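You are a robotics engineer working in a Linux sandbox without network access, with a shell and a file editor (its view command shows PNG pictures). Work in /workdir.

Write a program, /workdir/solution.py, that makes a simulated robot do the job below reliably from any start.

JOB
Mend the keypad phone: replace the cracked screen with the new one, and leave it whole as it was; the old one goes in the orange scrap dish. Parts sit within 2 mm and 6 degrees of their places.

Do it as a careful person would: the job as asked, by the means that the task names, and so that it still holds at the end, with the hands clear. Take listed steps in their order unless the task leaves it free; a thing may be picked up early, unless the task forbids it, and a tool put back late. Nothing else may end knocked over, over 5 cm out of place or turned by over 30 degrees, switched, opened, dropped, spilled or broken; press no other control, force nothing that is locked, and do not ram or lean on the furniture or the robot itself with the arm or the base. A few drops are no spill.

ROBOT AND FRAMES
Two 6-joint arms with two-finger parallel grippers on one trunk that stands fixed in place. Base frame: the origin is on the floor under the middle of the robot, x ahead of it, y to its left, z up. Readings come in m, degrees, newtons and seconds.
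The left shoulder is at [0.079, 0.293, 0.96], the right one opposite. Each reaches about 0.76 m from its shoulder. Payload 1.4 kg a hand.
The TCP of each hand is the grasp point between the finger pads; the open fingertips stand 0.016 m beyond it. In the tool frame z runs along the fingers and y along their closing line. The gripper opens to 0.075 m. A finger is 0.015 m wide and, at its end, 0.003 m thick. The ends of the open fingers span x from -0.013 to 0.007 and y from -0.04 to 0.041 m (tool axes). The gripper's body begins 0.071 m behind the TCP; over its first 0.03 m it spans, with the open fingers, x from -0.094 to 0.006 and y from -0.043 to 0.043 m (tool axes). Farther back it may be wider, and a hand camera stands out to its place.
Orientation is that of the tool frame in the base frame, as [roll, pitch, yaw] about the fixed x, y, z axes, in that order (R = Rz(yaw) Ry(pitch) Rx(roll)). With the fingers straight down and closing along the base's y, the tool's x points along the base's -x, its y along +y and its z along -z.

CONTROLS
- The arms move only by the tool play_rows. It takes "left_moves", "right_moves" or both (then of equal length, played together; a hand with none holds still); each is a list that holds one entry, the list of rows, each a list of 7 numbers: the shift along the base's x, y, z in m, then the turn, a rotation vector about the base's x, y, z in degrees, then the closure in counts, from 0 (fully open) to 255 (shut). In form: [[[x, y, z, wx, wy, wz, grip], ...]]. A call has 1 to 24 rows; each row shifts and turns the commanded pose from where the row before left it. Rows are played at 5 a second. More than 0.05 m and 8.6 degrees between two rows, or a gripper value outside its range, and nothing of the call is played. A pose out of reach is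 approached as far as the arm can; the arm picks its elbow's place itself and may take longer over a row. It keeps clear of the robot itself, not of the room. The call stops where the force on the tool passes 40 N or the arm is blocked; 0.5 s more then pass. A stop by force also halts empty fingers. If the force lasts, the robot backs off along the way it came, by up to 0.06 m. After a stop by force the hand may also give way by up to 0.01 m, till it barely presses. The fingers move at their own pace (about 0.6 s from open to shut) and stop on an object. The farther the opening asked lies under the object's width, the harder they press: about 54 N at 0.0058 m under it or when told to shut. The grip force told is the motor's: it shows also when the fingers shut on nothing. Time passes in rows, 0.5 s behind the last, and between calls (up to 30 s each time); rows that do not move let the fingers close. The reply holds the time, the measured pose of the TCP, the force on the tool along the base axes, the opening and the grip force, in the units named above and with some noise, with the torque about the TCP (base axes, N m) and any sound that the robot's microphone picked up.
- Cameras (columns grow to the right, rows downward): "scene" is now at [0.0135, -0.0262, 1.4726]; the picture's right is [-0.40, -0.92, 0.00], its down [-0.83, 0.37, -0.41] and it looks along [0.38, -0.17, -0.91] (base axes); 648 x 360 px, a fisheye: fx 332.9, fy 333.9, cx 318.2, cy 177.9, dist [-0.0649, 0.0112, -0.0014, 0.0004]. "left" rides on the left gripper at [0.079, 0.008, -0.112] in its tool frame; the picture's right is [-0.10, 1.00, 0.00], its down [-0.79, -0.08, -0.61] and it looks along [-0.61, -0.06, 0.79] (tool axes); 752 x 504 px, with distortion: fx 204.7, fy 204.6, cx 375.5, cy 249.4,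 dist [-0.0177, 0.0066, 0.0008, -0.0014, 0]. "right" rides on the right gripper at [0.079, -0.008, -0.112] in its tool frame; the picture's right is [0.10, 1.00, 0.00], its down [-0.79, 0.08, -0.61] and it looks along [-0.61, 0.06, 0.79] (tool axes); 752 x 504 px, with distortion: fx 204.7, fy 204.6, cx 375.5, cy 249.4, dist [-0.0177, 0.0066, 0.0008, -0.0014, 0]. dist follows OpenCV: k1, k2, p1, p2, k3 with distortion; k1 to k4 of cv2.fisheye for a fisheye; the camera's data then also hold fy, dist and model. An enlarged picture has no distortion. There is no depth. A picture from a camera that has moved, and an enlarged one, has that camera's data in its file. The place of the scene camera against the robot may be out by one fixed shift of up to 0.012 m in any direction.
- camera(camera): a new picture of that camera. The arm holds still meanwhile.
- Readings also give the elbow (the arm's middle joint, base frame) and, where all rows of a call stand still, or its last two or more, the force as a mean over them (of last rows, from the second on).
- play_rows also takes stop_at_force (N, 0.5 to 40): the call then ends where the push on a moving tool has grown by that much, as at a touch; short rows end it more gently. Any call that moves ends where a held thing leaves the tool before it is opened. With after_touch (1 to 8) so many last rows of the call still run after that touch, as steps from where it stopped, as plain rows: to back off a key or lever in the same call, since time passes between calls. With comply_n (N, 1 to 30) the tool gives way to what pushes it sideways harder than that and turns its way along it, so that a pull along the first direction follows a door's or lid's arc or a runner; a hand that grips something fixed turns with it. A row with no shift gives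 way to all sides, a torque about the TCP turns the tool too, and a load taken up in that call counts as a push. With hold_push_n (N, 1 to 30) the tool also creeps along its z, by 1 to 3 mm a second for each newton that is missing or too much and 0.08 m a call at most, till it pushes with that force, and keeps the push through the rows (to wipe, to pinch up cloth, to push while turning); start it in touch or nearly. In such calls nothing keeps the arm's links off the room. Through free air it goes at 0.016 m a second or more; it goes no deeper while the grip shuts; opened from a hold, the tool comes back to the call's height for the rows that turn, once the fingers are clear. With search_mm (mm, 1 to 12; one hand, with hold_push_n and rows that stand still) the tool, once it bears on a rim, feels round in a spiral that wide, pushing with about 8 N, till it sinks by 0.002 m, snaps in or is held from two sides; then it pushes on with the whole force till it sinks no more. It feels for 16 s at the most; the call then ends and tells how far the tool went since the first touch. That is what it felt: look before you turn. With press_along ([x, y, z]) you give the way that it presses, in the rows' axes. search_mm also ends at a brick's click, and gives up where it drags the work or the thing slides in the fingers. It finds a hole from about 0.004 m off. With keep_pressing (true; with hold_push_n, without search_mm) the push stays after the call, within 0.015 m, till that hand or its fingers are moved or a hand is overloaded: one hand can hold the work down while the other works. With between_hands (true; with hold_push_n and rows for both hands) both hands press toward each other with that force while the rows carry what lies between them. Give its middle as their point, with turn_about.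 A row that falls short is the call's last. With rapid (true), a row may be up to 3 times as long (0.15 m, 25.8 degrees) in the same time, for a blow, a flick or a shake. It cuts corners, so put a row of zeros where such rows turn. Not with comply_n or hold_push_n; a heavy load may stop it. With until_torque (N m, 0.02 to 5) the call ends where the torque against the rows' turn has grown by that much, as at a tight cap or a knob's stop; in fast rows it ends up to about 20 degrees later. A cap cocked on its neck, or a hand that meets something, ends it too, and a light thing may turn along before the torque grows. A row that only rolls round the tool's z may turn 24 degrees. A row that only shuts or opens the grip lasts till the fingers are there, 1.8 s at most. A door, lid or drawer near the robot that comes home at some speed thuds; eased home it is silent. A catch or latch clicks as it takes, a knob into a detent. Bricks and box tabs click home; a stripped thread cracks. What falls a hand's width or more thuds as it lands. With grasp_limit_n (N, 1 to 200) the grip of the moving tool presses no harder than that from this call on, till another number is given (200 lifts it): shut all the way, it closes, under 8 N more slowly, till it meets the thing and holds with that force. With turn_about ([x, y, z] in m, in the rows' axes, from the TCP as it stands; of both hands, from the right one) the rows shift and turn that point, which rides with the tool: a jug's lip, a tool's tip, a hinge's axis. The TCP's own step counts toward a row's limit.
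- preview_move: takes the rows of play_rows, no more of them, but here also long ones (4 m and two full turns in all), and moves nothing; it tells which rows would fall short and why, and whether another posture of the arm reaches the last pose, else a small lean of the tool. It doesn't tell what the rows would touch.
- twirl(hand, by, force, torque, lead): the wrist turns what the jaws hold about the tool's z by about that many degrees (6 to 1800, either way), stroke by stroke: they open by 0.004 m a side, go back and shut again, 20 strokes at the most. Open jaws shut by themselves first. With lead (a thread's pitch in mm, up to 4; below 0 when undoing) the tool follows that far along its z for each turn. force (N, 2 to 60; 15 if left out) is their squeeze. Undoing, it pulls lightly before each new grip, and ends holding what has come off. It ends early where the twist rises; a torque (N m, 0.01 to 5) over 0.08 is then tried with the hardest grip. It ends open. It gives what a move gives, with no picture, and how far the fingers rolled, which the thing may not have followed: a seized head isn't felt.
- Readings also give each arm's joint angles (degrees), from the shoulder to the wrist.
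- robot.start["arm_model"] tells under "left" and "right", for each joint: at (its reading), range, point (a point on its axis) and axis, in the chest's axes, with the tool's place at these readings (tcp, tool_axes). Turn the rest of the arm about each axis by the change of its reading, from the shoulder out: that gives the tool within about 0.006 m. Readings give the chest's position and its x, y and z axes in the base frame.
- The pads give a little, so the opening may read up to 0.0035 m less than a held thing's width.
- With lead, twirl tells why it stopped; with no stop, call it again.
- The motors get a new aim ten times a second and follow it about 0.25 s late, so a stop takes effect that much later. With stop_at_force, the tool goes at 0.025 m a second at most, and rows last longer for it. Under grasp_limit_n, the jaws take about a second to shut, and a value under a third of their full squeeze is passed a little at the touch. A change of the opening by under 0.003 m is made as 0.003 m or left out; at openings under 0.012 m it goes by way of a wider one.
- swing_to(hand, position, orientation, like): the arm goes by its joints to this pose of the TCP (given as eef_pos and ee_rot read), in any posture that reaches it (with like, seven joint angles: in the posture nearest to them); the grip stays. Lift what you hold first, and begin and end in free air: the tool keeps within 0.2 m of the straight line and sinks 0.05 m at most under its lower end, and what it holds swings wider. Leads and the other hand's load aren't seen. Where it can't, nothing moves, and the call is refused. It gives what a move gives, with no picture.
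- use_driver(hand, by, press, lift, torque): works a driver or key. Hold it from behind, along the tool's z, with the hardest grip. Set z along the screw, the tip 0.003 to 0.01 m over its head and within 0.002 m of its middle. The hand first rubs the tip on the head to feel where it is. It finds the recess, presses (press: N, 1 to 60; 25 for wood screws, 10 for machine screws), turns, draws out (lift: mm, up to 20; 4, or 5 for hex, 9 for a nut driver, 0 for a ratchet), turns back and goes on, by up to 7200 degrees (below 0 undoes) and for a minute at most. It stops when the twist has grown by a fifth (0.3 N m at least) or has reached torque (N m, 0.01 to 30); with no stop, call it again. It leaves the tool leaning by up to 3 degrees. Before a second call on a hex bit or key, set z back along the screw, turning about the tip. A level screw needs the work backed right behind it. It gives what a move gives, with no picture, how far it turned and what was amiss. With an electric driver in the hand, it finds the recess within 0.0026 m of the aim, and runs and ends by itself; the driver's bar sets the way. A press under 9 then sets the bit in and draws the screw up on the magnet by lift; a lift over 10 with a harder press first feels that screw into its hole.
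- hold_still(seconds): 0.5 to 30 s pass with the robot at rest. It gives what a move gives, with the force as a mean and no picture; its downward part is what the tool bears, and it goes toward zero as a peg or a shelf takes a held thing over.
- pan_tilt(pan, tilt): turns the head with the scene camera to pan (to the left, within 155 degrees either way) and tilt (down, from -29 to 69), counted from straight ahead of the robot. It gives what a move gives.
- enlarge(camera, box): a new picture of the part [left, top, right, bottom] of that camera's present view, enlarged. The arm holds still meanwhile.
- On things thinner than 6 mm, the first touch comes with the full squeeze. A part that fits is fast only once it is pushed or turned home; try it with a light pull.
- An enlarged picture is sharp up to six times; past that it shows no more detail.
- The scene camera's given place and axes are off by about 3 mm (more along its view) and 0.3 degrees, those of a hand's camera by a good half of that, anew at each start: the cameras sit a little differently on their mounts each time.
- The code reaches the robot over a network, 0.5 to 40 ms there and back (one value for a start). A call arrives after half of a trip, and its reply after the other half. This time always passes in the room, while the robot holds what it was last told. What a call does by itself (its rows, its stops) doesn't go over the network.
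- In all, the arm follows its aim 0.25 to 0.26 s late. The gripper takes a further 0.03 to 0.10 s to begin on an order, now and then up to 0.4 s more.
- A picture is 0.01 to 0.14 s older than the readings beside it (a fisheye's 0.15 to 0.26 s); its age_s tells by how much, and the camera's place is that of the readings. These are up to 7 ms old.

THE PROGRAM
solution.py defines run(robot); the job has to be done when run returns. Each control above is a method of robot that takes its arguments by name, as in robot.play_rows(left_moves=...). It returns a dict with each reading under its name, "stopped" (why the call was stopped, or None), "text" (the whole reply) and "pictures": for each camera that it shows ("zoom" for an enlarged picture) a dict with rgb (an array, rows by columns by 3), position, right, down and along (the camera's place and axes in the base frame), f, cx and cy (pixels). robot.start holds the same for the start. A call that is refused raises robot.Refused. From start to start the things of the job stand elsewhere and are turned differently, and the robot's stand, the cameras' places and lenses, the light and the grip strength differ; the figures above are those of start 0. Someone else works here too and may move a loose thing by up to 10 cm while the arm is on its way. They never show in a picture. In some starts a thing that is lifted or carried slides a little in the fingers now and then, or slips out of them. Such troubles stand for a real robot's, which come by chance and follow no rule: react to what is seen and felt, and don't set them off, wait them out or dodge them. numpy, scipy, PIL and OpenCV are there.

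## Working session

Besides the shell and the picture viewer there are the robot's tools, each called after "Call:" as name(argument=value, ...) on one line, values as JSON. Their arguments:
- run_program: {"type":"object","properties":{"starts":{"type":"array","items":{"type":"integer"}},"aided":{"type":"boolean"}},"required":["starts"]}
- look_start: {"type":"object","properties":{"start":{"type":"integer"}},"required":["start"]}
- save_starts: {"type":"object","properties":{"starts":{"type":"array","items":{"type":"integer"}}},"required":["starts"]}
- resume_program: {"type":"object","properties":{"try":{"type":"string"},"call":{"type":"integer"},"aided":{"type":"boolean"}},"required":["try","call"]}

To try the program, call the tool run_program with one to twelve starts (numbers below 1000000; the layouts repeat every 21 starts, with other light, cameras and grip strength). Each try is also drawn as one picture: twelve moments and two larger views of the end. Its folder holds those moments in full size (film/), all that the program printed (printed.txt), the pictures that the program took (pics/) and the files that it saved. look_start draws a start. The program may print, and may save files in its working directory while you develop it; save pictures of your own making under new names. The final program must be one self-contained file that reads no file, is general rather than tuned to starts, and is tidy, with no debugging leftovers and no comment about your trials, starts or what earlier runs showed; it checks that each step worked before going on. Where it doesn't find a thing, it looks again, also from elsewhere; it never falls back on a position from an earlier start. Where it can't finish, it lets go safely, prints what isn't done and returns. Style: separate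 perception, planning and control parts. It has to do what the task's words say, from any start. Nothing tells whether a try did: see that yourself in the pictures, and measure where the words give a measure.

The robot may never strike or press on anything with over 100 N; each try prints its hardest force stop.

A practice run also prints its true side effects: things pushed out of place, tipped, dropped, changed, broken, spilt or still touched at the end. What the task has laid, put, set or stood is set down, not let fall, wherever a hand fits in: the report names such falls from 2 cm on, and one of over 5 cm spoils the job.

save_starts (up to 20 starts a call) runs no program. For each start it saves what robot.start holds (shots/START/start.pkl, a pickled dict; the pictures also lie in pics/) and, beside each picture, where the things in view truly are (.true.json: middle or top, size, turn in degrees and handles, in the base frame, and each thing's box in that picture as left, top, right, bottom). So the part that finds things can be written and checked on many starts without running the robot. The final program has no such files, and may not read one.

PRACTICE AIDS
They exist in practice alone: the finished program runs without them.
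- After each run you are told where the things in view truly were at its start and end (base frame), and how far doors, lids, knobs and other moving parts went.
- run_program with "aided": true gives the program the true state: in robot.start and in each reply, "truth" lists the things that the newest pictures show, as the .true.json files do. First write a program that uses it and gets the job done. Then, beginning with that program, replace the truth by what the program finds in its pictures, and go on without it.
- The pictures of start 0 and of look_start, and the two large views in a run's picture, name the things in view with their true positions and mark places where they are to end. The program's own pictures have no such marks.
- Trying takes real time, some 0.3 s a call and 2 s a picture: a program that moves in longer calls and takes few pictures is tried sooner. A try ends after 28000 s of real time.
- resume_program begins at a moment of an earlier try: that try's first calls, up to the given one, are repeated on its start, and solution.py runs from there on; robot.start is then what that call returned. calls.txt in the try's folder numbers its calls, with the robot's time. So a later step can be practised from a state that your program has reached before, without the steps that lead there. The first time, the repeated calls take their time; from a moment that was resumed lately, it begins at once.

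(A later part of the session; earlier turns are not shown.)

```bash
cd /workdir; cat src/c_perception.py
```

```text
# ======================================================================================
# Perception: fitting shapes to pictures
# ======================================================================================

FIXED = (1e-3,) * 6
LOOSE = (3, 3, 2, 2, 2, 3)


@dataclass(eq=False)
class Thing:
    """A shape at a pose: in the base frame or, while it is held, in the hand's frame."""
    name: str
    shape: Shape
    pose: np.ndarray
    slack: tuple = LOOSE    # how far the pose may be off, along and about its own axes
    held: bool = False
    match: float = 0.0      # the share of its visible edges that the last picture confirmed


class View:
    """An undistorted picture in Lab colours, with the parts that the fingers hide marked."""

    def __init__(self, picture):
        lab = cv2.cvtColor(picture["rgb"].astype(np.float32) / 255, cv2.COLOR_RGB2Lab)
        self.lab = cv2.GaussianBlur(lab, (0, 0), 0.8)
        self.f = picture["f"]
        self.centre = np.array([picture["cx"], picture["cy"]])
        self.clear = np.zeros(lab.shape[:2], np.uint8)
        self.clear[6:-6, 6:-6] = 1

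    def pixels(self, points):
        return self.f * points[..., :2] / np.maximum(points[..., 2:], 1) + self.centre

    def hide(self, points):
        hull = cv2.convexHull(np.round(self.pixels(points)).astype(np.int32))
        cv2.fillConvexPoly(self.clear, hull, 0)

    def shows(self, points):
        size = np.array(self.clear.shape[::-1])
        column, row = np.clip(self.pixels(points), 0, size - 1).astype(int).T
        return (self.clear[row, column] > 0) & (points[:, 2] > 20)

    def from_above(self, image, T, half, cell):
        """The image as it falls on the xy plane of T (camera frame), `half` cells to each side."""
        lens = np.array([[self.f, 0, self.centre[0]], [0, self.f, self.centre[1]], [0, 0, 1]])
        corner = apply(T, (-half * cell, -half * cell, 0))
        mapping = lens @ np.column_stack([T[:3, 0] * cell, T[:3, 1] * cell, corner])
        return cv2.warpPerspective(image, mapping, (2 * half + 1,) * 2,
                                   flags=cv2.INTER_LINEAR | cv2.WARP_INVERSE_MAP)


def camera_pose(picture):
    axes = np.column_stack([picture["right"], picture["down"], picture["along"]])
    return pose(Rotation.from_matrix(axes).as_matrix(), 1000 * np.array(picture["position"]))


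def hidden_by(shape, T, points, margin):
    """Which of the points (camera frame) lie behind the solids of a shape at T."""
    local = apply(inverse(T), points)[:, None]
    rays = unit(inverse(T)[:3, 3] - local)
    rays[np.abs(rays) < 1e-9] = 1e-9
    low = (shape.solids[:, :, 0] - margin - local) / rays
    high = (shape.solids[:, :, 1] + margin - local) / rays
    enter, leave = np.minimum(low, high).max(axis=2), np.maximum(low, high).min(axis=2)
    return (leave > np.maximum(enter, 1.2 if margin > 0 else 0)).any(axis=1)


def edge_points(shape, T, counts):
    """Evenly spread points of the edges that the shape does not hide itself, and their edges."""
    edge = np.repeat(np.arange(len(counts)), counts)
    share = np.concatenate([(np.arange(n) + 0.5) / n for n in counts])
    points = shape.start[edge] + share[:, None] * (shape.end - shape.start)[edge]
    facing = np.sign(((points - inverse(T)[:3, 3]) * shape.inward[edge]).sum(axis=1))
    keep = ~hidden_by(shape, T, apply(T, points), -0.35) & (facing * shape.facing[edge] >= 0)
    return points[keep], edge[keep]


def rise(change, hint):
    """How strongly a change of colour runs the way of the hint; without a hint any way counts."""
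    along = np.maximum((change * hint).sum(axis=-1), 0)
    return np.where(hint.any(axis=-1), along, np.linalg.norm(change, axis=-1))


class Trace:
    """The steps of colour that a picture has across the visible edges of one shape."""

    def __init__(self, view, shape, T, others, reach):
        self.view, self.reach = view, reach
        spans = view.pixels(apply(T, shape.end)) - view.pixels(apply(T, shape.start))
        counts = np.clip(np.linalg.norm(spans, axis=1) / 9, 1, 60).astype(int)
        points, edge = edge_points(shape, T, counts)
        keep = view.shows(apply(T, points))
        for other, where in others:
            keep &= ~hidden_by(other, where, apply(T, points), 0.4)
        self.points, edge = points[keep], edge[keep]
        self.crosswise = np.abs(shape.inward[edge, 0]) > 0.5
        if not keep.any():
            return
        self.base = view.pixels(apply(T, self.points))
        along = unit(spans[edge])
        across = along[:, ::-1] * (-1, 1)
        inside = view.pixels(apply(T, self.points + 0.1 * shape.inward[edge])) - self.base
        self.across = across * np.sign((inside * across).sum(axis=1, keepdims=True))

        steps = np.arange(-reach - 2, reach + 2.01, 0.5)
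        line = self.base[:, None] + steps[None, :, None] * self.across[:, None]
        profile = np.mean([cv2.remap(view.lab, (line + k * along[:, None]).astype(np.float32), None,
                                     cv2.INTER_LINEAR, borderMode=cv2.BORDER_REPLICATE)
                           for k in (-3, -1.5, 0, 1.5, 3)], axis=0)
        strength = rise(profile[:, 2:] - profile[:, :-2], shape.hint[edge][:, None])
        before, here, after = strength[:, :-2], strength[:, 1:-1], strength[:, 2:]
        peak = (here >= before) & (here > after) & (here > 1.0)
        vertex = steps[2:-2] + 0.25 * (before - after) / np.minimum(before - 2 * here + after, -1e-6)
        self.places, self.strength = np.where(peak, vertex, 0), np.where(peak, here, 0)

    def compare(self, T):
        """With the shape at T: each point's miss in pixels, its weight, and its pixels per mm."""
        points = apply(T, self.points)
        place = ((self.view.pixels(points) - self.base) * self.across).sum(axis=1)
        misses = self.places - place[:, None]
        merit = self.strength * np.exp(-0.5 * (misses / (self.reach / 1.5)) ** 2)
        best = np.arange(len(points)), merit.argmax(axis=1)
        weight = np.minimum(self.strength[best] / 4, 1) / (1 + (misses[best] / (self.reach / 5)) ** 2)
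        depthwise = -(self.across * points[:, :2]).sum(axis=1) / points[:, 2]
        slope = np.column_stack([self.across, depthwise]) * self.view.f / points[:, 2:]
        return misses[best], weight, slope

    def match(self, T):
        """The share of the points that lie on an edge; lengthwise and crosswise edges count alike."""
        miss, weight, _ = self.compare(T)
        hit = (weight > 0) / (1 + (miss / 1.35) ** 4)
        shares = [(hit[group].sum() + 0.5) / (group.sum() + 2) for group in (self.crosswise, ~self.crosswise)]
        return float(np.sqrt(np.prod(shares)))


def adjust(view, shape, guess, slack, others, reaches=(14, 9, 6, 4, 3)):
    """The pose near a guess at which a shape fits the picture best, and its match (camera frame)."""
    T, stiffness = guess, 1 / np.square(slack)
    for reach in reaches:
        trace = Trace(view, shape, T, others, reach)
        if not len(trace.points):
            return T, 0.0
        for _ in range(4):
            miss, weight, slope = trace.compare(T)
            slope = slope @ T[:3, :3]
            rows = np.hstack([slope, np.radians(np.cross(trace.points, slope))])
            weighted = rows.T * weight / (0.5 * reach) ** 2
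            pull = weighted @ miss - stiffness * offset_from(guess, T)
            T = T @ twist(np.linalg.solve(weighted @ rows + np.diag(stiffness), pull))
    return T, trace.match(T)


def adjust_thoroughly(view, shape, guess, slack, others):
    """Adjust from several poses: edges that lie close together are easily taken for each other."""
    def best_of(trials):
        fits = [best] + [adjust(view, shape, T, slack, others, (6, 4, 3)) for T in trials]
        return max(fits, key=lambda fit: fit[1] - 0.03 * np.linalg.norm(offset_from(guess, fit[0]) / slack))

    best = adjust(view, shape, guess, slack, others)
    ray = unit(best[0][:3, 3])
    best = best_of([guess] + [flat(*size * ray) @ best[0] for size in (-1.5, 1.5)])
    if best[1] < 0.87:
        across = 1.3 * unit(np.cross(ray, best[0][:3, 1]))
        best = best_of([flat(*shift * across) @ best[0] @ twist((0, 0, 0, 0, pitch * 100 / shape.radius, 0))
                        for shift, pitch in itertools.product(range(-2, 3), repeat=2) if abs(shift * pitch) < 3])
    return best


def candidates(view, camera, shape, guess, span, cell, turns=(0,), lifts=(0,), count=1):
    """The likeliest poses of a shape that is slid, turned and lifted about a guess."""
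    reach, border = int(span / cell), int(shape.radius / cell) + 2
    size = 2 * reach + 1
    per_cell = view.f * cell / np.linalg.norm(guess[:3, 3] - camera[:3, 3])
    image = cv2.GaussianBlur(view.lab, (0, 0), 0.6 * per_cell)
    counts = np.ceil(np.linalg.norm(shape.end - shape.start, axis=1) / 9).astype(int)
    found = []
    for lift, turn in itertools.product(lifts, turns):
        trial = guess @ flat(z=lift, yaw=turn)
        T = inverse(camera) @ trial
        points, edges = edge_points(shape, T, counts)
        total = np.zeros((size, size), np.float32)
        for height in np.unique(points[:, 2]):
            plane = (T @ flat(z=height), reach + border, cell)
            top = view.from_above(image, *plane)
            unseen = cv2.erode(view.from_above(view.clear, *plane), None) == 0
            slopes = [cv2.Sobel(top, -1, *order, scale=1 / 8) for order in ((1, 0), (0, 1))]
            for edge in np.unique(edges[points[:, 2] == height]):
                change = cv2.addWeighted(slopes[0], shape.inward[edge, 0], slopes[1], shape.inward[edge, 1], 0)
                hint = shape.hint[edge].astype(np.float32)
                score = np.maximum(change @ hint, 0) if hint.any() else np.linalg.norm(change, axis=2)
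                score /= score + 2
                score[unseen] = 0.3
                for x, y in np.round(points[edges == edge, :2] / cell).astype(int) + border:
                    total += score[y:y + size, x:x + size]
        for _ in range(count):
            _, best, _, (x, y) = cv2.minMaxLoc(total)
            found.append((best / max(len(points), 1), trial @ flat((x - reach) * cell, (y - reach) * cell)))
            cv2.circle(total, (x, y), int(10 / cell), 0, -1)
    distinct = []
    for _, T in sorted(found, key=lambda item: -item[0]):
        if len(distinct) < count and not any(within(offset_from(other, T), (8, 8, 60, 90, 90, 15)) for other in distinct):
            distinct.append(T)
    return distinct
```

```bash
cd /workdir; cat src/d_bench.py src/e_planning.py
```

```text
# ======================================================================================
# Perception: what lies where on the bench
# ======================================================================================

SEEN = 0.6          # the share of a thing's edges that a picture has to confirm
REST_HEIGHTS = (0, 4, 8, 14, 31)    # table, mat or dish, the vise's plate, the mat's blocks, the phone
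MAP_HALF, MAP_CELL = 130, 2.0


def box_around(points, lens, smallest):
    """The part of a camera's picture that covers points given in its frame."""
    slope = np.hypot(points[:, 0], points[:, 1]) / np.maximum(points[:, 2], 1)
    spread = np.arctan(slope) if lens["model"] == "fisheye" else slope
    pixels = lens["f"] * unit(points[:, :2]) * np.c_[spread] + (lens["cx"], lens["cy"])
    size = np.array(lens["rgb"].shape[1::-1])
    low, high = np.clip([pixels.min(axis=0), pixels.max(axis=0)], 0, size - 1)
    half = np.minimum(np.maximum((high - low) / 2, smallest / 2), size / 2 - 1)
    middle = np.clip((low + high) / 2, half, size - 1 - half)
    return [int(value) for value in np.r_[middle - half, middle + half]]


def square(T, span):
    return apply(T, list(itertools.product((-span, span), (-span, span), (0,))))


class Shot:
    """One picture, with the pose of what carried the camera and the camera's mount on it."""

    def __init__(self, view, carrier, mount=np.eye(4)):
        self.view, self.carrier, self.mount = view, carrier, mount

    @property
    def camera(self):
        return self.carrier @ self.mount

    def camera_for(self, thing):
        """The camera's pose in the frame in which the thing's pose is given."""
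        return self.mount if thing.held else self.camera

    def seen(self, thing):
        return inverse(self.camera_for(thing)) @ thing.pose

    def fit(self, thing, others=(), method=adjust):
        """A copy of the thing at the pose that fits the picture; the others may hide parts of it."""
        hiding = [(other.shape, self.seen(other)) for other in others]
        T, match = method(self.view, thing.shape, self.seen(thing), thing.slack, hiding)
        return replace(thing, pose=self.camera_for(thing) @ T, match=match)

    def refine(self, thing, others=()):
        return self.fit(thing, others, adjust_thoroughly)

    def find(self, thing, span, cell, turns, lifts, count=3, others=()):
        """Fitted copies of a thing at its pose and at the likeliest poses around, the best first."""
        trials = candidates(self.view, self.camera_for(thing), thing.shape, thing.pose, span, cell, turns, lifts, count)
        fits = [self.fit(replace(thing, pose=T), others) for T in [thing.pose] + trials]
        return sorted(fits, key=lambda fit: -fit.match)


class Cameras:
    def __init__(self, robot):
        self.robot, self.lenses = robot, dict(robot.start["pictures"])

    def turn_head(self, pan, tilt):
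        self.robot.pan_tilt(pan=pan, tilt=tilt)
        self.lenses["scene"] = self.robot.camera(camera="scene")["pictures"]["scene"]

    def from_head(self, points):
        lens = self.lenses["scene"]
        box = box_around(apply(inverse(camera_pose(lens)), points), lens, 100)
        picture = self.robot.enlarge(camera="scene", box=box)["pictures"]["zoom"]
        return Shot(View(picture), camera_pose(picture))

    def from_hand(self, arm, points, hide_hand=True):
        box = box_around(apply(inverse(arm.hand @ arm.mount), points), self.lenses[arm.side], 120)
        view = View(self.robot.enlarge(camera=arm.side, box=box)["pictures"]["zoom"])
        for hull in hand_hulls(arm.opening) if hide_hand else ():
            view.hide(apply(inverse(arm.mount), hull))
        return Shot(view, arm.hand, arm.mount)


def is_cracked(shot, screen):
    """Cracks show as fine bright lines in the otherwise smooth glass."""
    plane = (shot.seen(screen) @ flat(z=4), 50, 0.25)
    glass = shot.view.from_above(shot.view.lab[..., 0].copy(), *plane)
    lines = (glass - cv2.medianBlur(cv2.GaussianBlur(glass, (0, 0), 2), 5)) > 4
    return lines[shot.view.from_above(shot.view.clear, *plane) > 0].mean() > 0.02


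def open_table(shot, vise, half, cell):
    """A map, about the vise, of the bare table top: smooth ground that borders on the vise."""
    plane = (inverse(shot.camera) @ vise, half, cell)
    top = cv2.GaussianBlur(shot.view.from_above(shot.view.lab, *plane), (0, 0), 1.0)
    slope = np.linalg.norm([cv2.Sobel(top, -1, *order, scale=1 / 8) for order in ((1, 0), (0, 1))], axis=(0, 3))
    smooth = (slope < 1.8) & (shot.view.from_above(shot.view.clear, *plane) > 0)
    labels = cv2.connectedComponents(smooth.astype(np.uint8), connectivity=4)[1]
    y, x = np.abs(np.mgrid[-half:half + 1, -half:half + 1]) * cell
    beyond_vise = np.maximum(x - VISE.solids[0, 0, 1], y - VISE.solids[0, 1, 1])
    around = labels[(beyond_vise > 8) & (beyond_vise < 25) & smooth]
    table = (labels == np.bincount(around).argmax()).astype(np.uint8)
    return cv2.morphologyEx(table, cv2.MORPH_CLOSE, np.ones((5, 5), np.uint8))


class Missed(Exception):
    """A step did not have its effect."""


class Lost(Missed):
    """A thing is not where it was expected."""

    def __init__(self, name):
        super().__init__(f"the {name} is not where it was expected")
        self.name = name


class Bench:
    """What is known about the things; every look brings it up to date."""

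    WORK_AREA = flat(480, 50, 750)
    HEAD_POSES = ((10, 58), (-20, 55), (35, 55), (0, 40))

    def __init__(self, robot):
        self.cameras = Cameras(robot)
        self.vise, self.table, self.things = None, None, {}
        self.seated = ["cracked screen", "frame", "cover"]

    def phone(self, under=None):
        """The vise with the phone's uppermost layer, as far as that shows under a given part."""
        shape = VISE
        if under is None or not PARTS[under].snaps:
            if "frame" not in self.seated:
                shape = shape.joined(BOARD, (0, 0, 0))
            for name in self.seated[-1:]:
                shape = shape.joined(PARTS[name].shape, PARTS[name].seat[:3, 3])
        return Thing("phone", shape, self.vise, (8, 8, 8, 4, 4, 4))

    def survey(self):
        """Find the phone, the mat and the dish with the head's camera."""
        wanted = [("mat", MAT), ("dish", DISH)]
        for head in self.HEAD_POSES:
            self.cameras.turn_head(*head)
            shot = self.cameras.from_head(square(self.WORK_AREA if self.vise is None else self.vise, 300))
            if self.vise is None and not self.find_phone(shot):
                continue
            wanted = [(name, shape) for name, shape in wanted if not self.scan(shot, Thing(name, shape, self.vise), 290)]
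            if not wanted:
                self.things["new screen"] = Thing("new screen", SCREEN, self.things["mat"].pose @ SCREEN_REST)
                return
        raise Missed(f"the {'phone' if self.vise is None else wanted[0][0]} is not in sight")

    def find_phone(self, shot):
        guess = Thing("phone", VISE.joined(COVER, PARTS["cover"].seat[:3, 3]), self.WORK_AREA, (9, 9, 30, .3, .3, 9))
        for turns, lifts in ((range(-6, 7, 6), (-25, 0, 25)), (range(-42, 43, 6), range(-100, 101, 25))):
            phone = shot.find(guess, 280, 2, turns, lifts)[0]
            if phone.match > SEEN:
                phone = self.cameras.from_head(square(phone.pose, 90)).find(phone, 10, 1, (0,), (-10, 0, 10), 1)[0]
                self.vise = levelled(phone.pose)
                self.table = open_table(shot, self.vise, MAP_HALF, MAP_CELL)
                for name in self.seated:
                    self.things[name] = Thing(name, PARTS[name].shape, self.vise @ PARTS[name].seat)
                return True
        return False

    def scan(self, shot, thing, span):
        """Search a wide picture for a thing that lies flat; tells whether it is there."""
        others = [other for other in self.things.values()
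                  if other.name in PARTS and other.name != thing.name and not other.held]

        def is_taken(fit, by):
            behind = 2 * shot.seen(fit)[None, :3, 3]
            return any(hidden_by(other.shape, shot.seen(other), behind, 0)[0] for other in by)

        def merit(fit):
            distance = np.linalg.norm(offset_from(thing.pose, fit.pose)[:3])
            return fit.match - 0.002 * min(distance, 50) - 0.3 * is_taken(fit, others + [self.phone()])

        guess = replace(thing, pose=flat(*thing.pose[:2, 3], self.vise[2, 3], yaw_of(thing.pose)),
                        slack=(9, 9, 2, 1, 1, 9))
        half_turn = 180 if thing.name in ("frame", "cover") else 90
        turns = range(-half_turn, half_turn, int(np.clip(300 / thing.shape.radius, 3, 9)))
        fits = shot.find(guess, span, 1.5, turns, REST_HEIGHTS if thing.name in PARTS else (0,), 6)
        twins = [other for other in others if other.shape is thing.shape]
        fits = [shot.refine(fit) for fit in [thing] + fits[:4]]
        fits = [fit for fit in fits if fit.match > SEEN and not is_taken(fit, twins)]
        if fits:
            self.things[thing.name] = replace(max(fits, key=merit), slack=LOOSE)
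        return bool(fits)

    def calibrate(self, arm):
        """Measure, against a plain background, where the hand's camera sits over the fingertips."""
        mounts = []
        for opening in (60, 46, 32):
            arm.jaws(opening)
            fingers = Thing("fingers", finger_shape(arm.opening), np.eye(4), (2, 2, 2, .2, .2, .2), held=True)
            corners = itertools.product((-3, 25), (-45, 45), (-5, 45))
            fit = self.cameras.from_hand(arm, apply(arm.hand, list(corners)), hide_hand=False).fit(fingers)
            if fit.match > 0.5:
                mounts.append(offset_from(arm.mount, inverse(fit.pose) @ arm.mount))
        if not mounts:
            raise Lost("fingers")
        arm.mount = arm.mount @ twist(np.median(mounts, axis=0))

    def follow(self, shot, name):
        """Bring the pose of a held part up to date."""
        part, others = self.things[name], [self.phone(name)]
        fit = shot.refine(part, others)
        if fit.match < max(min(part.match - 0.1, 0.75), SEEN):
            fit = shot.refine(shot.find(fit, 20, 0.7, (0,), (-3, 0), 2, others)[0], others)
        if fit.match < 0.4:
            raise Lost(name)
        self.things[name] = fit
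        return [fit]

    def sight_grip(self, arm, name):
        """A part as it is seen to lie between the jaws that have just closed on it."""
        thing = self.things[name]
        x, _, z, _, pitch, _ = offset_from(arm.hand, thing.pose)
        shot = self.cameras.from_hand(arm, apply(thing.pose, thing.shape.corners * 1.3))
        gripped = replace(thing, pose=twist((x, 0, z, 0, pitch, 0)), held=True)
        return shot.refine(gripped, [Thing("board", BOARD, self.vise)])

    def sight_load(self, arm, name):
        points = apply(arm.hand @ self.things[name].pose, self.things[name].shape.corners * 1.3)
        self.follow(self.cameras.from_hand(arm, points), name)

    def sight_phone(self, arm, held=None, span=0, close_up=None):
        """Look at the phone, which tells where the hand truly is, and at what the hand holds."""
        points = square(self.vise, 75 + span) if span > 20 else self.view_of_seat(close_up)
        if held:
            points = np.r_[points, apply(arm.hand @ self.things[held].pose, self.things[held].shape.corners * 1.3)]
        shot = self.cameras.from_hand(arm, points)
        self.place_hand(arm, shot, self.phone(held), span, self.follow(shot, held) if held else [])
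        return shot

    def view_of_seat(self, name):
        """The points that a picture has to cover to show how a part lies in the phone."""
        if name and PARTS[name].shape is SCREEN:
            return square(self.vise @ PARTS[name].seat, 36)
        return apply(self.vise, VISE.corners)

    def place_hand(self, arm, shot, phone, span, others):
        """The vise is fixed, so where a picture shows it tells where the hand truly is."""
        fit = None if span else shot.refine(phone, others)
        if span or fit.match < SEEN:
            span = max(span, 12)
            turns, lifts = np.linspace(-0.2, 0.2, 3) * span, np.linspace(-0.4, 0.4, 5) * span
            fit = shot.refine(shot.find(phone, span, 1.0 + span / 60, turns, lifts, 3, others)[0], others)
        if fit.match < 0.45:
            raise Lost("phone")
        arm.correct(self.vise @ inverse(fit.pose) @ arm.hand)
        shot.carrier = arm.hand

    def take_as_seated(self, arm, name):
        """Check that a part lies flat in its seat and, if so, count it to the phone."""
        seat = self.vise @ PARTS[name].seat
        part = replace(self.things[name], pose=seat)
        shot, phone = self.cameras.from_hand(arm, self.view_of_seat(name)), self.phone(name)
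        self.place_hand(arm, shot, phone, 0, [part])
        part = shot.refine(part, [phone])
        if part.match < 0.8:
            part = shot.refine(shot.find(part, 8, 1, (0,), (0, 3), 2, [phone])[0], [phone])
        self.things[name] = part
        log("seated", name, part.match, offset_from(seat, part.pose))
        if part.match > 0.5 and within(offset_from(seat, part.pose), (1.5, 1.2, 1.5, 2.5, 2, 1.5)):
            self.seated.append(name)
        return name in self.seated

    def in_dish(self, name):
        return within(offset_from(self.things["dish"].pose @ DISH_FLOOR, self.things[name].pose)[:3], (24, 20, 7))

    def sight(self, arm, name, held=None, span=14):
        """Look closely at a thing near its known place."""
        thing = self.things[name]
        if name in self.seated:
            shot = self.sight_phone(arm, held, span, None if span else name)
            seated = replace(thing, pose=self.vise @ PARTS[name].seat, slack=(.5, .5, .1, .1, .1, .5))
            fit = shot.fit(seated, [Thing("board", BOARD, self.vise)])
        else:
            points = square(thing.pose, thing.shape.radius + span)
            shot = self.cameras.from_hand(arm, np.r_[points, square(arm.hand, 30)])
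            others = self.follow(shot, held) if held else []
            fit = None if span else shot.refine(thing, others)
            if span or fit.match < SEEN:
                span = max(span, 8)
                fit = shot.find(thing, span, 1, (-5, 0, 5), np.linspace(-0.8, 0.8, 7) * span, 3, others)[0]
                fit = shot.refine(fit, others)
            if fit.match < 0.5 or name == "new screen" and is_cracked(shot, fit):
                raise Lost(name)
        self.things[name] = replace(fit, slack=LOOSE)
        return shot



# ======================================================================================
# Planning: grips, heights and places
# ======================================================================================

STEEPEST = 30       # the most that the fingers may lean toward the robot
CLEARANCE = 9       # over the phone's top, for all that is carried
HAND_CAMERA = (-74, 0, 128)
STAND_FRONT = 215   # a hand's camera that comes nearer than this may meet the robot's stand


def leaning(lean):
    return twist((0, 0, 0, 0, -lean, 0))


def elbow_at(chain, hand):
    """How far an arm's elbow is bent at a pose; 0 if that is out of reach or at a joint's limit."""
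    if apply(hand, HAND_CAMERA)[0] < STAND_FRONT:
        return 0
    angles, miss = chain.solve(hand, chain.zero)
    return angles[2] if miss < 0.5 and np.all((angles > chain.low + 5) & (angles < chain.high - 5)) else 0


def least_bend(chain, places, lean):
    return min(elbow_at(chain, raised(place, height) @ leaning(lean)) for place in places for height in (0, 25))


def best_lean(chain, places):
    """The smallest lean that keeps the elbow well bent at all places: a stretched arm trembles."""
    bends = {}
    for lean in range(4, STEEPEST + 1, 2):
        bends[lean] = least_bend(chain, places, lean)
        if bends[lean] > 72:
            break
    return max(bends, key=bends.get)


def reaches(chain, places):
    """Whether an arm reaches all the places with the lean that the farthest of them needs."""
    return least_bend(chain, places, max(best_lean(chain, [place]) for place in places)) > 42


def grip_on(part, lean):
    """The hand's pose in the frame of a part."""
    return flat(part.heel, 0, np.mean(part.bite)) @ leaning(lean)


def with_lean(chain, place):
    """The hand's pose at a place, leaning as far as the arm needs it to."""
    return place @ leaning(best_lean(chain, [place]))


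def carrying_height(bench):
    return bench.vise[2, 3] + bench.phone().shape.corners[:, 2].max() + CLEARANCE


def free_places(bench, name, yaws):
    """Places on the bare table with room for a part and the fingers, the handiest first."""
    free = bench.table.copy()
    for thing in bench.things.values():
        if thing.name != name and not thing.held:
            cells = apply(inverse(bench.vise) @ thing.pose, thing.shape.corners)[:, :2] / MAP_CELL + MAP_HALF
            cv2.fillConvexPoly(free, cv2.convexHull(np.round(cells).astype(np.int32)), 0)
    room = cv2.distanceTransform(np.pad(free[1:-1, 1:-1], 1), cv2.DIST_L2, 3) * MAP_CELL
    length, width = PARTS[name].shape.solids[0, :2, 1]
    points = [(x, y, 0) for x in np.linspace(-length, length, 9) for y in (-width, 0, width)]
    points += [(x, y, 0) for x in (-5, 15) for y in (-width - 10, width + 10)]
    places = []
    for x, y, yaw in itertools.product(range(-180, 61, 6), range(-180, 181, 6), yaws):
        place = flat(x, y, 0, yaw)
        column, row = np.clip(apply(place, points)[:, :2] / MAP_CELL + MAP_HALF, 0, 2 * MAP_HALF).astype(int).T
        margin = room[row, column].min()
        if margin > 3:
            places.append((min(margin, 16) - 0.06 * np.hypot(x, y) - 0.01 * abs(yaw), bench.vise @ place))
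    return [place for _, place in sorted(places, key=lambda item: -item[0])]


def spot_in_dish(chain, dish):
    """The handiest pose for a screen in the dish's frame, or None if the arm reaches none."""
    spots = [DISH_FLOOR @ flat(yaw=side + turn) for side in (0, 90, 180, 270) for turn in (-15, 0, 15)]
    spots = [spot for spot in spots if abs(yaw_of(dish @ spot)) < 75 and reaches(chain, [dish @ spot])]
    return max(spots, key=lambda spot: least_bend(chain, [dish @ spot], STEEPEST), default=None)
```

```bash
cd /workdir; cat src/f_control.py
```

```text
# ======================================================================================
# Control: one soft arm
# ======================================================================================

# The hand's frame: x ahead, z up along the fingers, the origin midway between the fingertips' heels.
HAND_IN_TOOL = pose(np.diag([-1.0, 1, -1]), (5.5, 0, 15.5))
WIDEST = 75.0


def tool_pose(reply, side):
    rotation = Rotation.from_euler("xyz", reply[f"{side}_ee_rot"], degrees=True).as_matrix()
    return pose(rotation, 1000 * np.array(reply[f"{side}_eef_pos"]))


class Chain:
    """The kinematics of an arm."""

    def __init__(self, start, side):
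        model = start["arm_model"][side]
        chest = pose(np.array(start["chest axes"]).T, 1000 * np.array(start["chest position"]))
        self.used = np.linalg.norm(model["axis"], axis=1) > 0.5
        self.zero = np.array(model["at"])[self.used]
        self.low, self.high = np.array(model["range"])[self.used].T
        self.points = apply(chest, 1000 * np.array(model["point"])[self.used])
        self.axes = unit(np.array(model["axis"])[self.used] @ chest[:3, :3].T)
        tool = chest @ pose(np.array(model["tool_axes"]).T, 1000 * np.array(model["tcp"]))
        self.home = pose(Rotation.from_matrix(tool[:3, :3]).as_matrix(), tool[:3, 3]) @ HAND_IN_TOOL
        self.shift = np.zeros(3)

    def forward(self, angles, tip=np.eye(4)):
        """The pose of a frame that rides with the hand, and its motion per degree of each joint."""
        T, points, axes = np.eye(4), [], []
        for axis, point, angle in zip(self.axes, self.points, angles - self.zero):
            points.append(apply(T, point))
            axes.append(T[:3, :3] @ axis)
            rotation = rotation_by(axis * angle)
            T = T @ pose(rotation, point - rotation @ point)
        T = T @ self.home @ tip
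        jacobian = np.hstack([np.radians(np.cross(axes, T[:3, 3] - points)), axes]).T
        return pose(T[:3, :3], T[:3, 3] + self.shift), jacobian

    def solve(self, goal, angles):
        """The joint angles that bring the hand nearest to a pose, and by how much they miss it."""
        weights = np.array([1, 1, 1, 3, 3, 3])
        for _ in range(50):
            T, jacobian = self.forward(angles)
            miss, jacobian = difference(goal, T) * weights, jacobian * weights[:, None]
            if np.linalg.norm(miss) < 0.005:
                break
            step = np.linalg.solve(jacobian.T @ jacobian + 0.02 * np.eye(6), jacobian.T @ miss)
            angles = np.clip(angles + np.clip(step, -15, 15), self.low, self.high)
        return angles, np.linalg.norm(miss)


class Friction:
    """Learns by how much each joint's aim must lead it: a steady part and one with the motion."""

    def __init__(self):
        self.lead = np.column_stack([np.zeros(6), (0.27, 0.33, 0.15, 0.15, 0.25, 0.12)])
        self.doubt = np.tile(np.diag([0.3, 0.08]) ** 2, (6, 1, 1))

    def ahead(self, way):
        return self.lead[:, 0] + self.lead[:, 1] * way

    def forget(self):
        self.doubt[:, 0, 0] += 0.5

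    def learn(self, way, lead, travel):
        scatter = np.array([0.08, 0.16, 0.4, 0.3, 0.1, 0.1]) * (1 + min(travel, 10) / 10)
        self.doubt[:, 0, 0] += (0.1 * scatter) ** 2 + 0.002 * travel
        for joint in np.flatnonzero(way):
            row = np.array([1, way[joint]])
            spread = self.doubt[joint] @ row
            gain = spread / (row @ spread + scatter[joint] ** 2)
            self.lead[joint] += gain * np.clip(lead[joint] - row @ self.lead[joint], -1, 1)
            self.doubt[joint] -= np.outer(gain, spread)


class Interrupted(Exception):
    """The robot ended a move early."""


class Arm:
    """Moves a hand by its joints, making up for their offsets, play, friction and softness."""

    PLAY = np.array([0.13, 0, 0, 0, 0.05, 0.03])
    SCATTER = np.array([0.05, 0.07, 0.13, 0.12, 0.07, 0.06])
    STIFFNESS = np.radians([80e3, 80e3, 80e3, 30e3, 20e3, 20e3]) * np.radians(1)
    DOUBT = np.array([2, 2, 2, 2, 2, 2, 6, 6, 6]) ** 2     # of the joints' offsets and the base's shift

    def __init__(self, robot, side):
        self.robot, self.side = robot, side
        self.chain, self.friction = Chain(robot.start, side), Friction()
        hand = tool_pose(robot.start, side) @ HAND_IN_TOOL
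        self.mount = inverse(hand) @ camera_pose(robot.start["pictures"][side])
        self.offset, self.play = np.zeros(6), np.zeros(6)
        self.motors = self.chain.zero
        self.read(robot.start)
        self.aim, self.unsent = self.motors, np.zeros(6)
        self.grip, self.heard = 255 * max(0.0, 1 - self.opening / WIDEST), ""

    @property
    def angles(self):
        return self.motors - self.play + self.offset

    @property
    def hand(self):
        return self.chain.forward(self.angles)[0]

    def read(self, reply):
        angles = np.array(reply[f"{self.side}_joint angles"])[self.chain.used]
        motors, _ = self.chain.solve(flat(*self.chain.shift) @ tool_pose(reply, self.side) @ HAND_IN_TOOL, angles)
        self.play = np.clip(self.play + motors - self.motors, -self.PLAY, self.PLAY)
        self.motors, self.opening = motors, 1000 * reply[f"{self.side}_opening"]

    def correct(self, hand):
        """Take the pose at which a picture shows the hand as the true one."""
        for _ in range(4):
            T, jacobian = self.chain.forward(self.angles)
            effect = np.hstack([jacobian, np.eye(6, 3)])
            spread = effect * self.DOUBT
            change = spread.T @ np.linalg.solve(spread @ effect.T, difference(hand, T))
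            self.offset, self.chain.shift = self.offset + change[:6], self.chain.shift + change[6:]

    def error(self, goal, tip):
        return offset_from(goal, self.hand @ tip)

    def rows_to(self, aims):
        """Rows that lead through the aims. The robot takes them in steps of 0.1 mm and 0.01 degrees."""
        tools = [self.chain.forward(aim, inverse(HAND_IN_TOOL))[0] for aim in [self.aim, *aims]]
        rows = []
        for before, after in zip(tools, tools[1:]):
            motion = difference(after, before)
            count = 1 + int(max(np.linalg.norm(motion[:3]) / 45, np.linalg.norm(motion[3:]) / 8))
            for _ in range(count):
                due = self.unsent + motion / count
                step = np.r_[due[:3].round(1), due[3:].round(2)]
                self.unsent = due - step
                rows.append([*(step[:3] / 1000).tolist(), *step[3:].tolist(), float(self.grip)])
        return rows

    def play_aims(self, aims, **options):
        """Command the joint angles one after the other, as a rule in one row each."""
        rows = self.rows_to(aims)
        for first in range(0, len(rows), 24):
            reply = self.robot.play_rows(**{f"{self.side}_moves": [rows[first:first + 24]]}, **options)
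            self.read(reply)
            self.heard += str(reply.get("heard", ""))
            if reply["stopped"] or "out of reach" in reply["text"]:
                self.aim = self.slack_aim()
                self.friction.forget()
                raise Interrupted(reply["stopped"] or "out of reach")
        self.aim = aims[-1]

    def glide(self, path, lead, way, speed):
        """Follow a path of joint angles, given by its share from 0 to 1, and come to a soft stop."""
        def aim(share):
            return path(share) - self.offset + lead - 0.2 * way * (1 - share)

        motion = difference(self.chain.forward(aim(1))[0], self.chain.forward(aim(0))[0])
        seconds = max(np.linalg.norm(motion[:3]) / speed, np.linalg.norm(motion[3:]) / 30)
        times = np.linspace(0, 1, max(7, int(9 * seconds) + 2))[1:]
        self.play_aims([aim(1 - (1 - t) ** 3 * (1 + 3 * t)) for t in times])

    def move(self, goal, speed=100):
        """Take the hand to a pose in a straight line."""
        start, origin = self.angles, self.hand
        motion = difference(goal, origin)
        knots = [start]
        for share in np.linspace(0, 1, int(np.linalg.norm(motion) / 20) + 2)[1:]:
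            angles, miss = self.chain.solve(moved(origin, motion * share), knots[-1])
            if miss > 2:
                raise Interrupted("out of reach")
            knots.append(angles)
        knots = np.array(knots)
        way = np.sign(np.round(knots[-1] - knots[-2], 1))
        shares = np.linspace(0, 1, len(knots))
        self.glide(lambda share: np.array([np.interp(share, shares, joint) for joint in knots.T]),
                   self.friction.ahead(way), way, speed)
        self.friction.learn(way, self.aim - self.motors + self.play, np.abs(knots[-1] - start).max())

    def correction(self, goal, tip, tolerance):
        """A small change of only those joints that gain more than their scatter costs."""
        T, jacobian = self.chain.forward(self.angles, tip)
        weights = np.kron(np.eye(2), goal[:3, :3].T) / np.reshape(tolerance, (6, 1))
        miss, jacobian = weights @ difference(goal, T), weights @ jacobian
        options = []
        for chosen in map(np.array, itertools.product((0, 1), repeat=6)):
            used = jacobian * chosen
            change = np.linalg.solve(used.T @ used + 0.02 * np.eye(6), used.T @ miss)
            cost = np.sum((miss - used @ change) ** 2) + 0.5 * np.sum((used * self.SCATTER) ** 2)
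            options.append((cost if chosen.any() else np.inf, change))
        return min(options, key=lambda option: option[0])[1]

    def nudge(self, goal, tip, tolerance):
        change = self.correction(goal, tip, tolerance)
        start, way = self.angles, np.sign(change)
        self.glide(lambda share: start + share * change, self.friction.ahead(way), way, 30)
        self.friction.learn(way, self.aim - self.motors + self.play, np.abs(change).max())

    def creep(self, goal, tip, tolerance):
        """Go so slowly that the arm's own tremor lets a part find its way into its place."""
        change = self.correction(goal, tip, tolerance)
        start = self.angles - self.offset + self.friction.ahead(np.clip(change / 0.2, -1, 1))
        self.play_aims([start + share * change for share in np.linspace(0, 1, 24)])

    def settle(self, goal, tip, tolerance, tries=4):
        """Nudge, by the motors' readings, until a frame of the hand is at its goal."""
        for _ in range(tries):
            self.nudge(goal, tip, tolerance)
            if within(self.error(goal, tip), tolerance):
                break

    def bearing(self, goal, tip, down, sideways=(0, 0)):
        """The aim with which a frame of the hand, held up at its goal, pushes with a force."""
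        force = np.r_[sideways, -down]
        angles = self.chain.solve(goal @ inverse(tip), self.angles)[0]
        lever = unit(force) @ self.chain.forward(angles, tip)[1][:3]
        give = np.linalg.norm(force) * lever / self.STIFFNESS
        return angles - self.offset + self.friction.ahead(np.tanh(lever)) + give

    def shift_aim(self, aim, speed=25):
        motion = difference(self.chain.forward(aim)[0], self.chain.forward(self.aim)[0])
        rows = 2 + int(5 * np.linalg.norm(motion) / speed)
        self.play_aims(np.linspace(self.aim, aim, rows + 1)[1:])

    def slack_aim(self):
        """The aim at which the joints rest where they are, without any pull."""
        return self.motors - self.play + self.friction.ahead(0)

    def relax(self):
        self.shift_aim(self.slack_aim(), 60)

    def jaws(self, opening, force=200):
        self.grip = 255 * float(np.clip(1 - opening / WIDEST, 0, 1))
        self.play_aims([self.aim], grasp_limit_n=force)
```

```bash
cd /workdir; cat src/g_skills.py src/h_job.py
```

```text
# ======================================================================================
# Control: what a hand can do
# ======================================================================================


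class Hand:
    """Picks, carries, sets down and inserts parts with one arm, guided by its camera."""

    RESTS = {"left": flat(260, 360, 1015) @ leaning(8), "right": flat(260, -300, 1015) @ leaning(8)}

    def __init__(self, robot, side, bench):
        self.arm, self.bench, self.held = Arm(robot, side), bench, None
        self.at_work = self.calibrated = False

    @property
    def load(self):
        """The pose of the held part in the hand's frame."""
        return self.bench.things[self.held].pose

    def can_bring(self, name, place):
        """Whether the arm can take a part to a place with the grip that it has, or with a new one."""
        if self.held:
            return least_bend(self.arm.chain, [place @ inverse(self.load)], 0) > 30
        return reaches(self.arm.chain, [self.bench.things[name].pose, place])

    # ---- getting about

    def rise(self, height):
        if self.arm.hand[2, 3] < height - 3:
            self.arm.move(raised(self.arm.hand, height - self.arm.hand[2, 3]), 60)

    def retract(self):
        if self.at_work:
            self.rise(carrying_height(self.bench) + 25)
        self.arm.move(self.RESTS[self.arm.side], 200)
        self.at_work = False

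    def come_in(self, place):
        """Come in high over a place and learn from the phone where the hand truly is."""
        self.arm.move(with_lean(self.arm.chain, flat(*place[:2, 3], self.bench.vise[2, 3] + 100)), 200)
        self.bench.sight_phone(self.arm, span=40)
        self.at_work = True

    def travel(self, goal):
        """Take the hand to a pose, by a way that clears the things on the bench."""
        arm, height = self.arm, carrying_height(self.bench)
        if self.held:
            lowest = apply(goal @ self.load, PARTS[self.held].shape.corners)[:, 2].min()
            height += max(goal[2, 3] - lowest, 0)
        else:
            height += 10
        if not within(difference(goal, arm.hand), (12, 12, np.inf, 10, 10, 10)):
            self.rise(height)
            if goal[2, 3] < height - 3:
                arm.move(raised(goal, height - goal[2, 3]))
        arm.move(goal)

    def align(self, goal, tip, tolerance):
        if not within(self.arm.error(goal, tip), tolerance):
            self.arm.settle(goal, tip, tolerance)

    def calibrate(self):
        self.travel(with_lean(self.arm.chain, self.bench.things["mat"].pose @ flat(-80, 10, 45)))
        self.bench.sight(self.arm, "mat")
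        self.bench.calibrate(self.arm)
        self.calibrated = True

    # ---- taking a part

    def approach(self, name, onward):
        """Hover over a part. Returns the grip on it that also suits the places where it is to go."""
        arm, bench = self.arm, self.bench
        for _ in range(3):
            grip = grip_on(PARTS[name], best_lean(arm.chain, [bench.things[name].pose, *onward]))
            self.travel(raised(bench.things[name].pose @ grip, 28))
            bench.sight(arm, name)
            if within(arm.error(raised(bench.things[name].pose, 28), inverse(grip)), 12):
                break
        return grip

    def pick(self, name, onward):
        arm, bench, part = self.arm, self.bench, PARTS[name]
        in_pocket = part.shape is SCREEN and name in bench.seated
        by_touch = in_pocket or not self.calibrated
        gape = part.width + (3 if in_pocket else 9)
        over = flat(z=part.shape.solids[0, 2, 1] - np.mean(part.bite) + 3)
        arm.jaws(gape)
        grip = self.approach(name, onward)
        tip = inverse(grip)
        for _ in range(5):
            arm.move(bench.things[name].pose @ over @ grip, 40)
            bench.sight(arm, name, span=0)
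            goal = bench.things[name].pose
            if by_touch:
                self.align(goal @ over, tip, (1.5, 0.6, 1.5, 0.7, 2, 1.5))
                arm.creep(goal, tip, (1, 0.3, 0.6, 0.7, 2, 1.5))
                arm.shift_aim(arm.bearing(goal, tip, 1.5))
            else:
                self.align(goal, tip, (1.5, 1.2, 0.5, 0.7, 2, 1.5))
                arm.relax()
            arm.jaws(0, part.squeeze)
            if self.feels(name):
                gripped = bench.sight_grip(arm, name)
                bite = inverse(gripped.pose)[2, 3]
                log("grip", name, arm.opening, bite, offset_from(goal, arm.hand)[2], gripped.match)
                if part.bite[0] < bite < part.bite[1] or not self.calibrated:
                    return self.lift(gripped)
            arm.jaws(gape)
        raise Missed(f"the jaws got no good grip on the {name}")

    def feels(self, name):
        return -2.5 < self.arm.opening - PARTS[name].width < 0.7

    def lift(self, gripped):
        """Pull ever harder until the gripped part comes up."""
        arm, bench, name, start = self.arm, self.bench, gripped.name, self.arm.hand
        self.held, bench.things[name] = name, gripped
        if name in bench.seated:
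            bench.seated.remove(name)
        for force in (0.1, 2, 4, 7, 11, 16):
            arm.shift_aim(arm.bearing(raised(start, 14), np.eye(4), -force))
            if arm.hand[2, 3] > start[2, 3] + 8:
                return bench.sight_load(arm, name)
        raise Missed(f"the {name} does not come up")

    # ---- putting it down

    def release(self):
        """Open the jaws, and note the part as lying where the hand last had it."""
        things, name = self.bench.things, self.held
        things[name] = replace(things[name], pose=self.arm.hand @ self.load, held=False)
        self.held = None
        self.arm.jaws(PARTS[name].width + 7)

    def let_go(self):
        arm, name = self.arm, self.held
        arm.relax()
        self.release()
        arm.move(raised(arm.hand, 22), 40)
        self.bench.sight(arm, name, span=8)

    def hold_over(self, place, height):
        self.travel(raised(place, height) @ inverse(self.load))

    def set_down(self, place):
        """Lower the held part until something bears it, and let go."""
        arm, name = self.arm, self.held
        self.hold_over(place, 12)
        self.bench.sight_load(arm, name)
        self.align(raised(place, 8), self.load, (2, 2, 4, 1.5, 1.5, 2))
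        arm.creep(place, self.load, (1, 1, 1, 1, 1, 1))
        for depth in (0, 5, 10):
            arm.shift_aim(arm.bearing(raised(place, -depth), self.load, 2.5))
            error = arm.error(place, self.load)
            log("touch", name, error)
            if error[2] > 9:
                raise Missed(f"something is in the way of the {name}")
            if error[2] > -depth - 2.5:
                return self.let_go()
        raise Missed(f"nothing bears the {name}")

    def abandon(self):
        """Lower the held part onto whatever is under it, and let go."""
        place = self.arm.hand @ self.load
        while place[2, 3] > self.bench.vise[2, 3] - 10 and self.arm.error(place, self.load)[2] < 4:
            place = raised(place, -4)
            self.arm.shift_aim(self.arm.bearing(place, self.load, 1))
        self.let_go()

    def put_on(self, holder, spot, height, back=0):
        """Set the held part down on a spot of the mat or the dish, after a fresh look at that."""
        things = self.bench.things
        self.hold_over(flat(x=-back) @ things[holder].pose @ spot, height)
        self.bench.sight(self.arm, holder, self.held)
        self.set_down(things[holder].pose @ spot)

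    # ---- putting it into the phone

    def seen_error(self, goal, point):
        """How far a picture shows a point of the held part to be from its goal on the phone."""
        self.bench.sight_phone(self.arm, self.held, close_up=self.held)
        error = self.arm.error(goal, self.load @ point)
        log("  seen", error, offset_from(self.load, np.eye(4))[[0, 2, 4]], self.bench.things[self.held].match)
        return error

    def line_up(self, place, point, tolerance):
        """Look and correct until a point of the held part hangs just over a place in the phone."""
        goal = raised(place, PARTS[self.held].entry + 3)
        self.arm.move(goal @ inverse(self.load @ point), 30)
        for _ in range(4):
            if within(self.seen_error(goal, point), tolerance):
                return
            self.arm.settle(goal, self.load @ point, tolerance)

    def lay_in(self, seat):
        """Dip a corner of the screen into the pocket, slide it up to both walls and bring its near edge down."""
        arm, corner = self.arm, seat @ SCREEN_CORNER
        on_corner, on_edge = corner @ twist((0, 0, 0, 3, -4.5, 0.3)), corner @ twist((0, 0, 0, 0, -4.5, 0.3))
        dipped = flat(1.6, 1.4) @ on_corner
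        self.line_up(dipped, SCREEN_CORNER, (1, 0.8, 2, 1, 1.5, 0.4))
        tip = self.load @ SCREEN_CORNER
        arm.creep(raised(dipped, -1), tip, (0.3, 0.3, 0.6, 0.8, 0.8, 0.4))
        arm.shift_aim(arm.bearing(dipped, tip, 0.7), 10)
        arm.shift_aim(arm.bearing(on_corner, tip, 0.8, (-2, -1.2)), 10)
        for push in (2, 3, 4):
            arm.shift_aim(arm.bearing(on_edge, tip, 0.8, (-push, -1)), 10)
            log("slide", push)
            x, y, z, *_ = self.seen_error(corner, SCREEN_CORNER)
            if -1.3 < min(x, y) and max(x, y) < 0.1 and z < 0.9:
                return True
            if min(x, y) < -4:
                break
        return False

    def snap_on(self, seat):
        """Lower the frame or the cover with next to no force and, once it has slipped on, press it home."""
        arm = self.arm
        self.line_up(seat, np.eye(4), (0.5, 0.4, 2, 0.7, 0.7, 0.35))
        for depth in (0.7, 1.5):
            arm.creep(raised(seat, -depth), self.load, (0.3, 0.3, 0.6, 0.8, 0.8, 0.4))
            log("sink")
            if within(self.seen_error(seat, np.eye(4)), (0.7, 0.7, 2.0, 2, 2, 1.2)):
                return self.press_home(seat)
        return False

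    def press_home(self, seat):
        arm = self.arm
        arm.heard = ""
        for force in (0.7, 4, 10, 14, 17, 20, 23, 26):
            arm.shift_aim(arm.bearing(seat, self.load, force, PARTS[self.held].draw), 15)
            log("press", force, arm.error(seat, self.load), arm.heard)
            if "snap" in arm.heard:
                return True
        return False

    def insert(self):
        """Put the held part into the phone; tells whether it went in."""
        arm, bench, name = self.arm, self.bench, self.held
        seat = bench.vise @ PARTS[name].seat
        self.hold_over(seat, carrying_height(bench) - seat[2, 3])
        bench.sight_phone(arm, name, span=12)
        for _ in range(3):
            if self.snap_on(seat) if PARTS[name].snaps else self.lay_in(seat):
                self.let_go()
                return bench.take_as_seated(arm, name)
            arm.relax()
            arm.move(raised(arm.hand, 4), 20)
        return False


# ======================================================================================
# The job
# ======================================================================================

class Job:
    def __init__(self, robot):
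        self.bench = Bench(robot)
        self.left, self.right = Hand(robot, "left", self.bench), Hand(robot, "right", self.bench)
        self.hand = self.left
        self.steps = [
            ("find the things", self.survey),
            ("check the hand's camera", self.calibrate),
            ("take off the cover", lambda: self.park("cover")),
            ("take off the frame", self.rest_frame),
            ("put the cracked screen in the dish", self.scrap_screen),
            ("put in the new screen", lambda: self.put_back("new screen")),
            ("press the frame back on", lambda: self.put_back("frame")),
            ("press the cover back on", lambda: self.put_back("cover")),
        ]

    def survey(self):
        self.left.retract()
        self.right.retract()
        self.bench.survey()

    def calibrate(self):
        self.use(self.left, self.bench.vise).calibrate()

    def use(self, hand, place):
        """Bring a hand to the bench, with the other one out of its way."""
        if hand is not self.hand:
            self.hand.retract()
        self.hand = hand
        if not hand.at_work:
            hand.come_in(place)
        return hand

    def take(self, hand, name, onward):
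        if self.use(hand, self.bench.things[name].pose).held is None:
            hand.pick(name, onward)
        return hand

    def park(self, name, suits=lambda place: True):
        """Lay a part on the bare table."""
        for place in free_places(self.bench, name, (0, -45, -90))[:600]:
            if self.hand.can_bring(name, place) and suits(place):
                return self.take(self.hand, name, [place]).set_down(place)
        raise Missed(f"there is no room for the {name}")

    def rest_frame(self):
        place = self.bench.things["mat"].pose @ FRAME_REST
        if self.left.can_bring("frame", place):
            self.take(self.left, "frame", [place]).put_on("mat", FRAME_REST, 28, 70)
        else:
            self.park("frame")

    def scrap_screen(self):
        """Where the dish is too far for the left hand, the screen changes hands by way of the table."""
        name, dish = "cracked screen", self.bench.things["dish"].pose
        hand, spot = self.left, spot_in_dish(self.left.arm.chain, dish)
        if spot is None or self.right.held:
            hand, spot = self.right, spot_in_dish(self.right.arm.chain, dish)
            if spot is None:
                raise Missed("the dish is out of reach")
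            handed_over = not self.left.held and name not in self.bench.seated and hand.can_bring(name, dish @ spot)
            if not (hand.held or handed_over):
                self.use(self.left, self.bench.vise)
                self.park(name, lambda place: reaches(hand.arm.chain, [place, dish @ spot]))
        self.take(hand, name, [dish @ spot]).put_on("dish", spot, 35)
        if not self.bench.in_dish(name):
            raise Missed("the cracked screen does not lie in the dish")

    def put_back(self, name):
        """Put a part into the phone. If it does not go in, it is laid aside for a new grip."""
        if not self.take(self.left, name, [self.bench.vise @ PARTS[name].seat]).insert():
            if self.left.held:
                self.park(name)
            raise Missed(f"the {name} did not go into its place")

    def views_of(self, thing):
        """Wide pictures of a thing's surroundings, from ever new places."""
        bench, hand = self.bench, self.hand
        area = flat(*thing.pose[:2, 3], bench.vise[2, 3])
        if hand.at_work:
            if not hand.held:
                hand.rise(bench.vise[2, 3] + 100)
            yield bench.cameras.from_hand(hand.arm, square(area, 130)), 130
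        if not hand.held:
            hand.retract()
        for head in bench.HEAD_POSES[:2]:
            bench.cameras.turn_head(*head)
            yield bench.cameras.from_head(square(area, 160)), 150
        yield bench.cameras.from_head(square(bench.vise, 300)), 290

    def look_for(self, name):
        if not any(self.bench.scan(shot, self.bench.things[name], span)
                   for shot, span in self.views_of(self.bench.things[name])):
            raise Lost(name)

    def recover(self, trouble):
        """Get clear after a mishap and find out how things lie now."""
        hand, bench = self.hand, self.bench
        missing = {trouble.name} & set(bench.things) if isinstance(trouble, Lost) else set()
        hand.arm.relax()
        if hand.held and not hand.feels(hand.held):
            missing.add(hand.held)
            hand.release()
        if hand.at_work:
            hand.rise(carrying_height(bench))
        for name in missing - {hand.held}:
            self.look_for(name)

    def attempt(self, step):
        """Do a step, starting it anew after each mishap; tells whether it got done."""
        trouble = None
        for _ in range(6):
            try:
                if trouble:
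                    self.recover(trouble)
                step()
                return True
            except (Interrupted, Missed) as error:
                trouble = error
                print(f"Trouble: {error}.")
        return False

    def finish(self):
        """Put down what the hand still holds, and take the hand away."""
        hand = self.hand
        self.attempt(lambda: hand.held and self.park(hand.held))
        self.attempt(lambda: hand.held and hand.abandon())
        self.attempt(hand.retract)

    def run(self):
        todo = list(self.steps)
        while todo and self.attempt(todo[0][1]):
            todo.pop(0)
        self.finish()
        print("Not done: " + "; ".join(text for text, _ in todo) + "." if todo else "The phone is mended.")


def run(robot):
    Job(robot).run()
```

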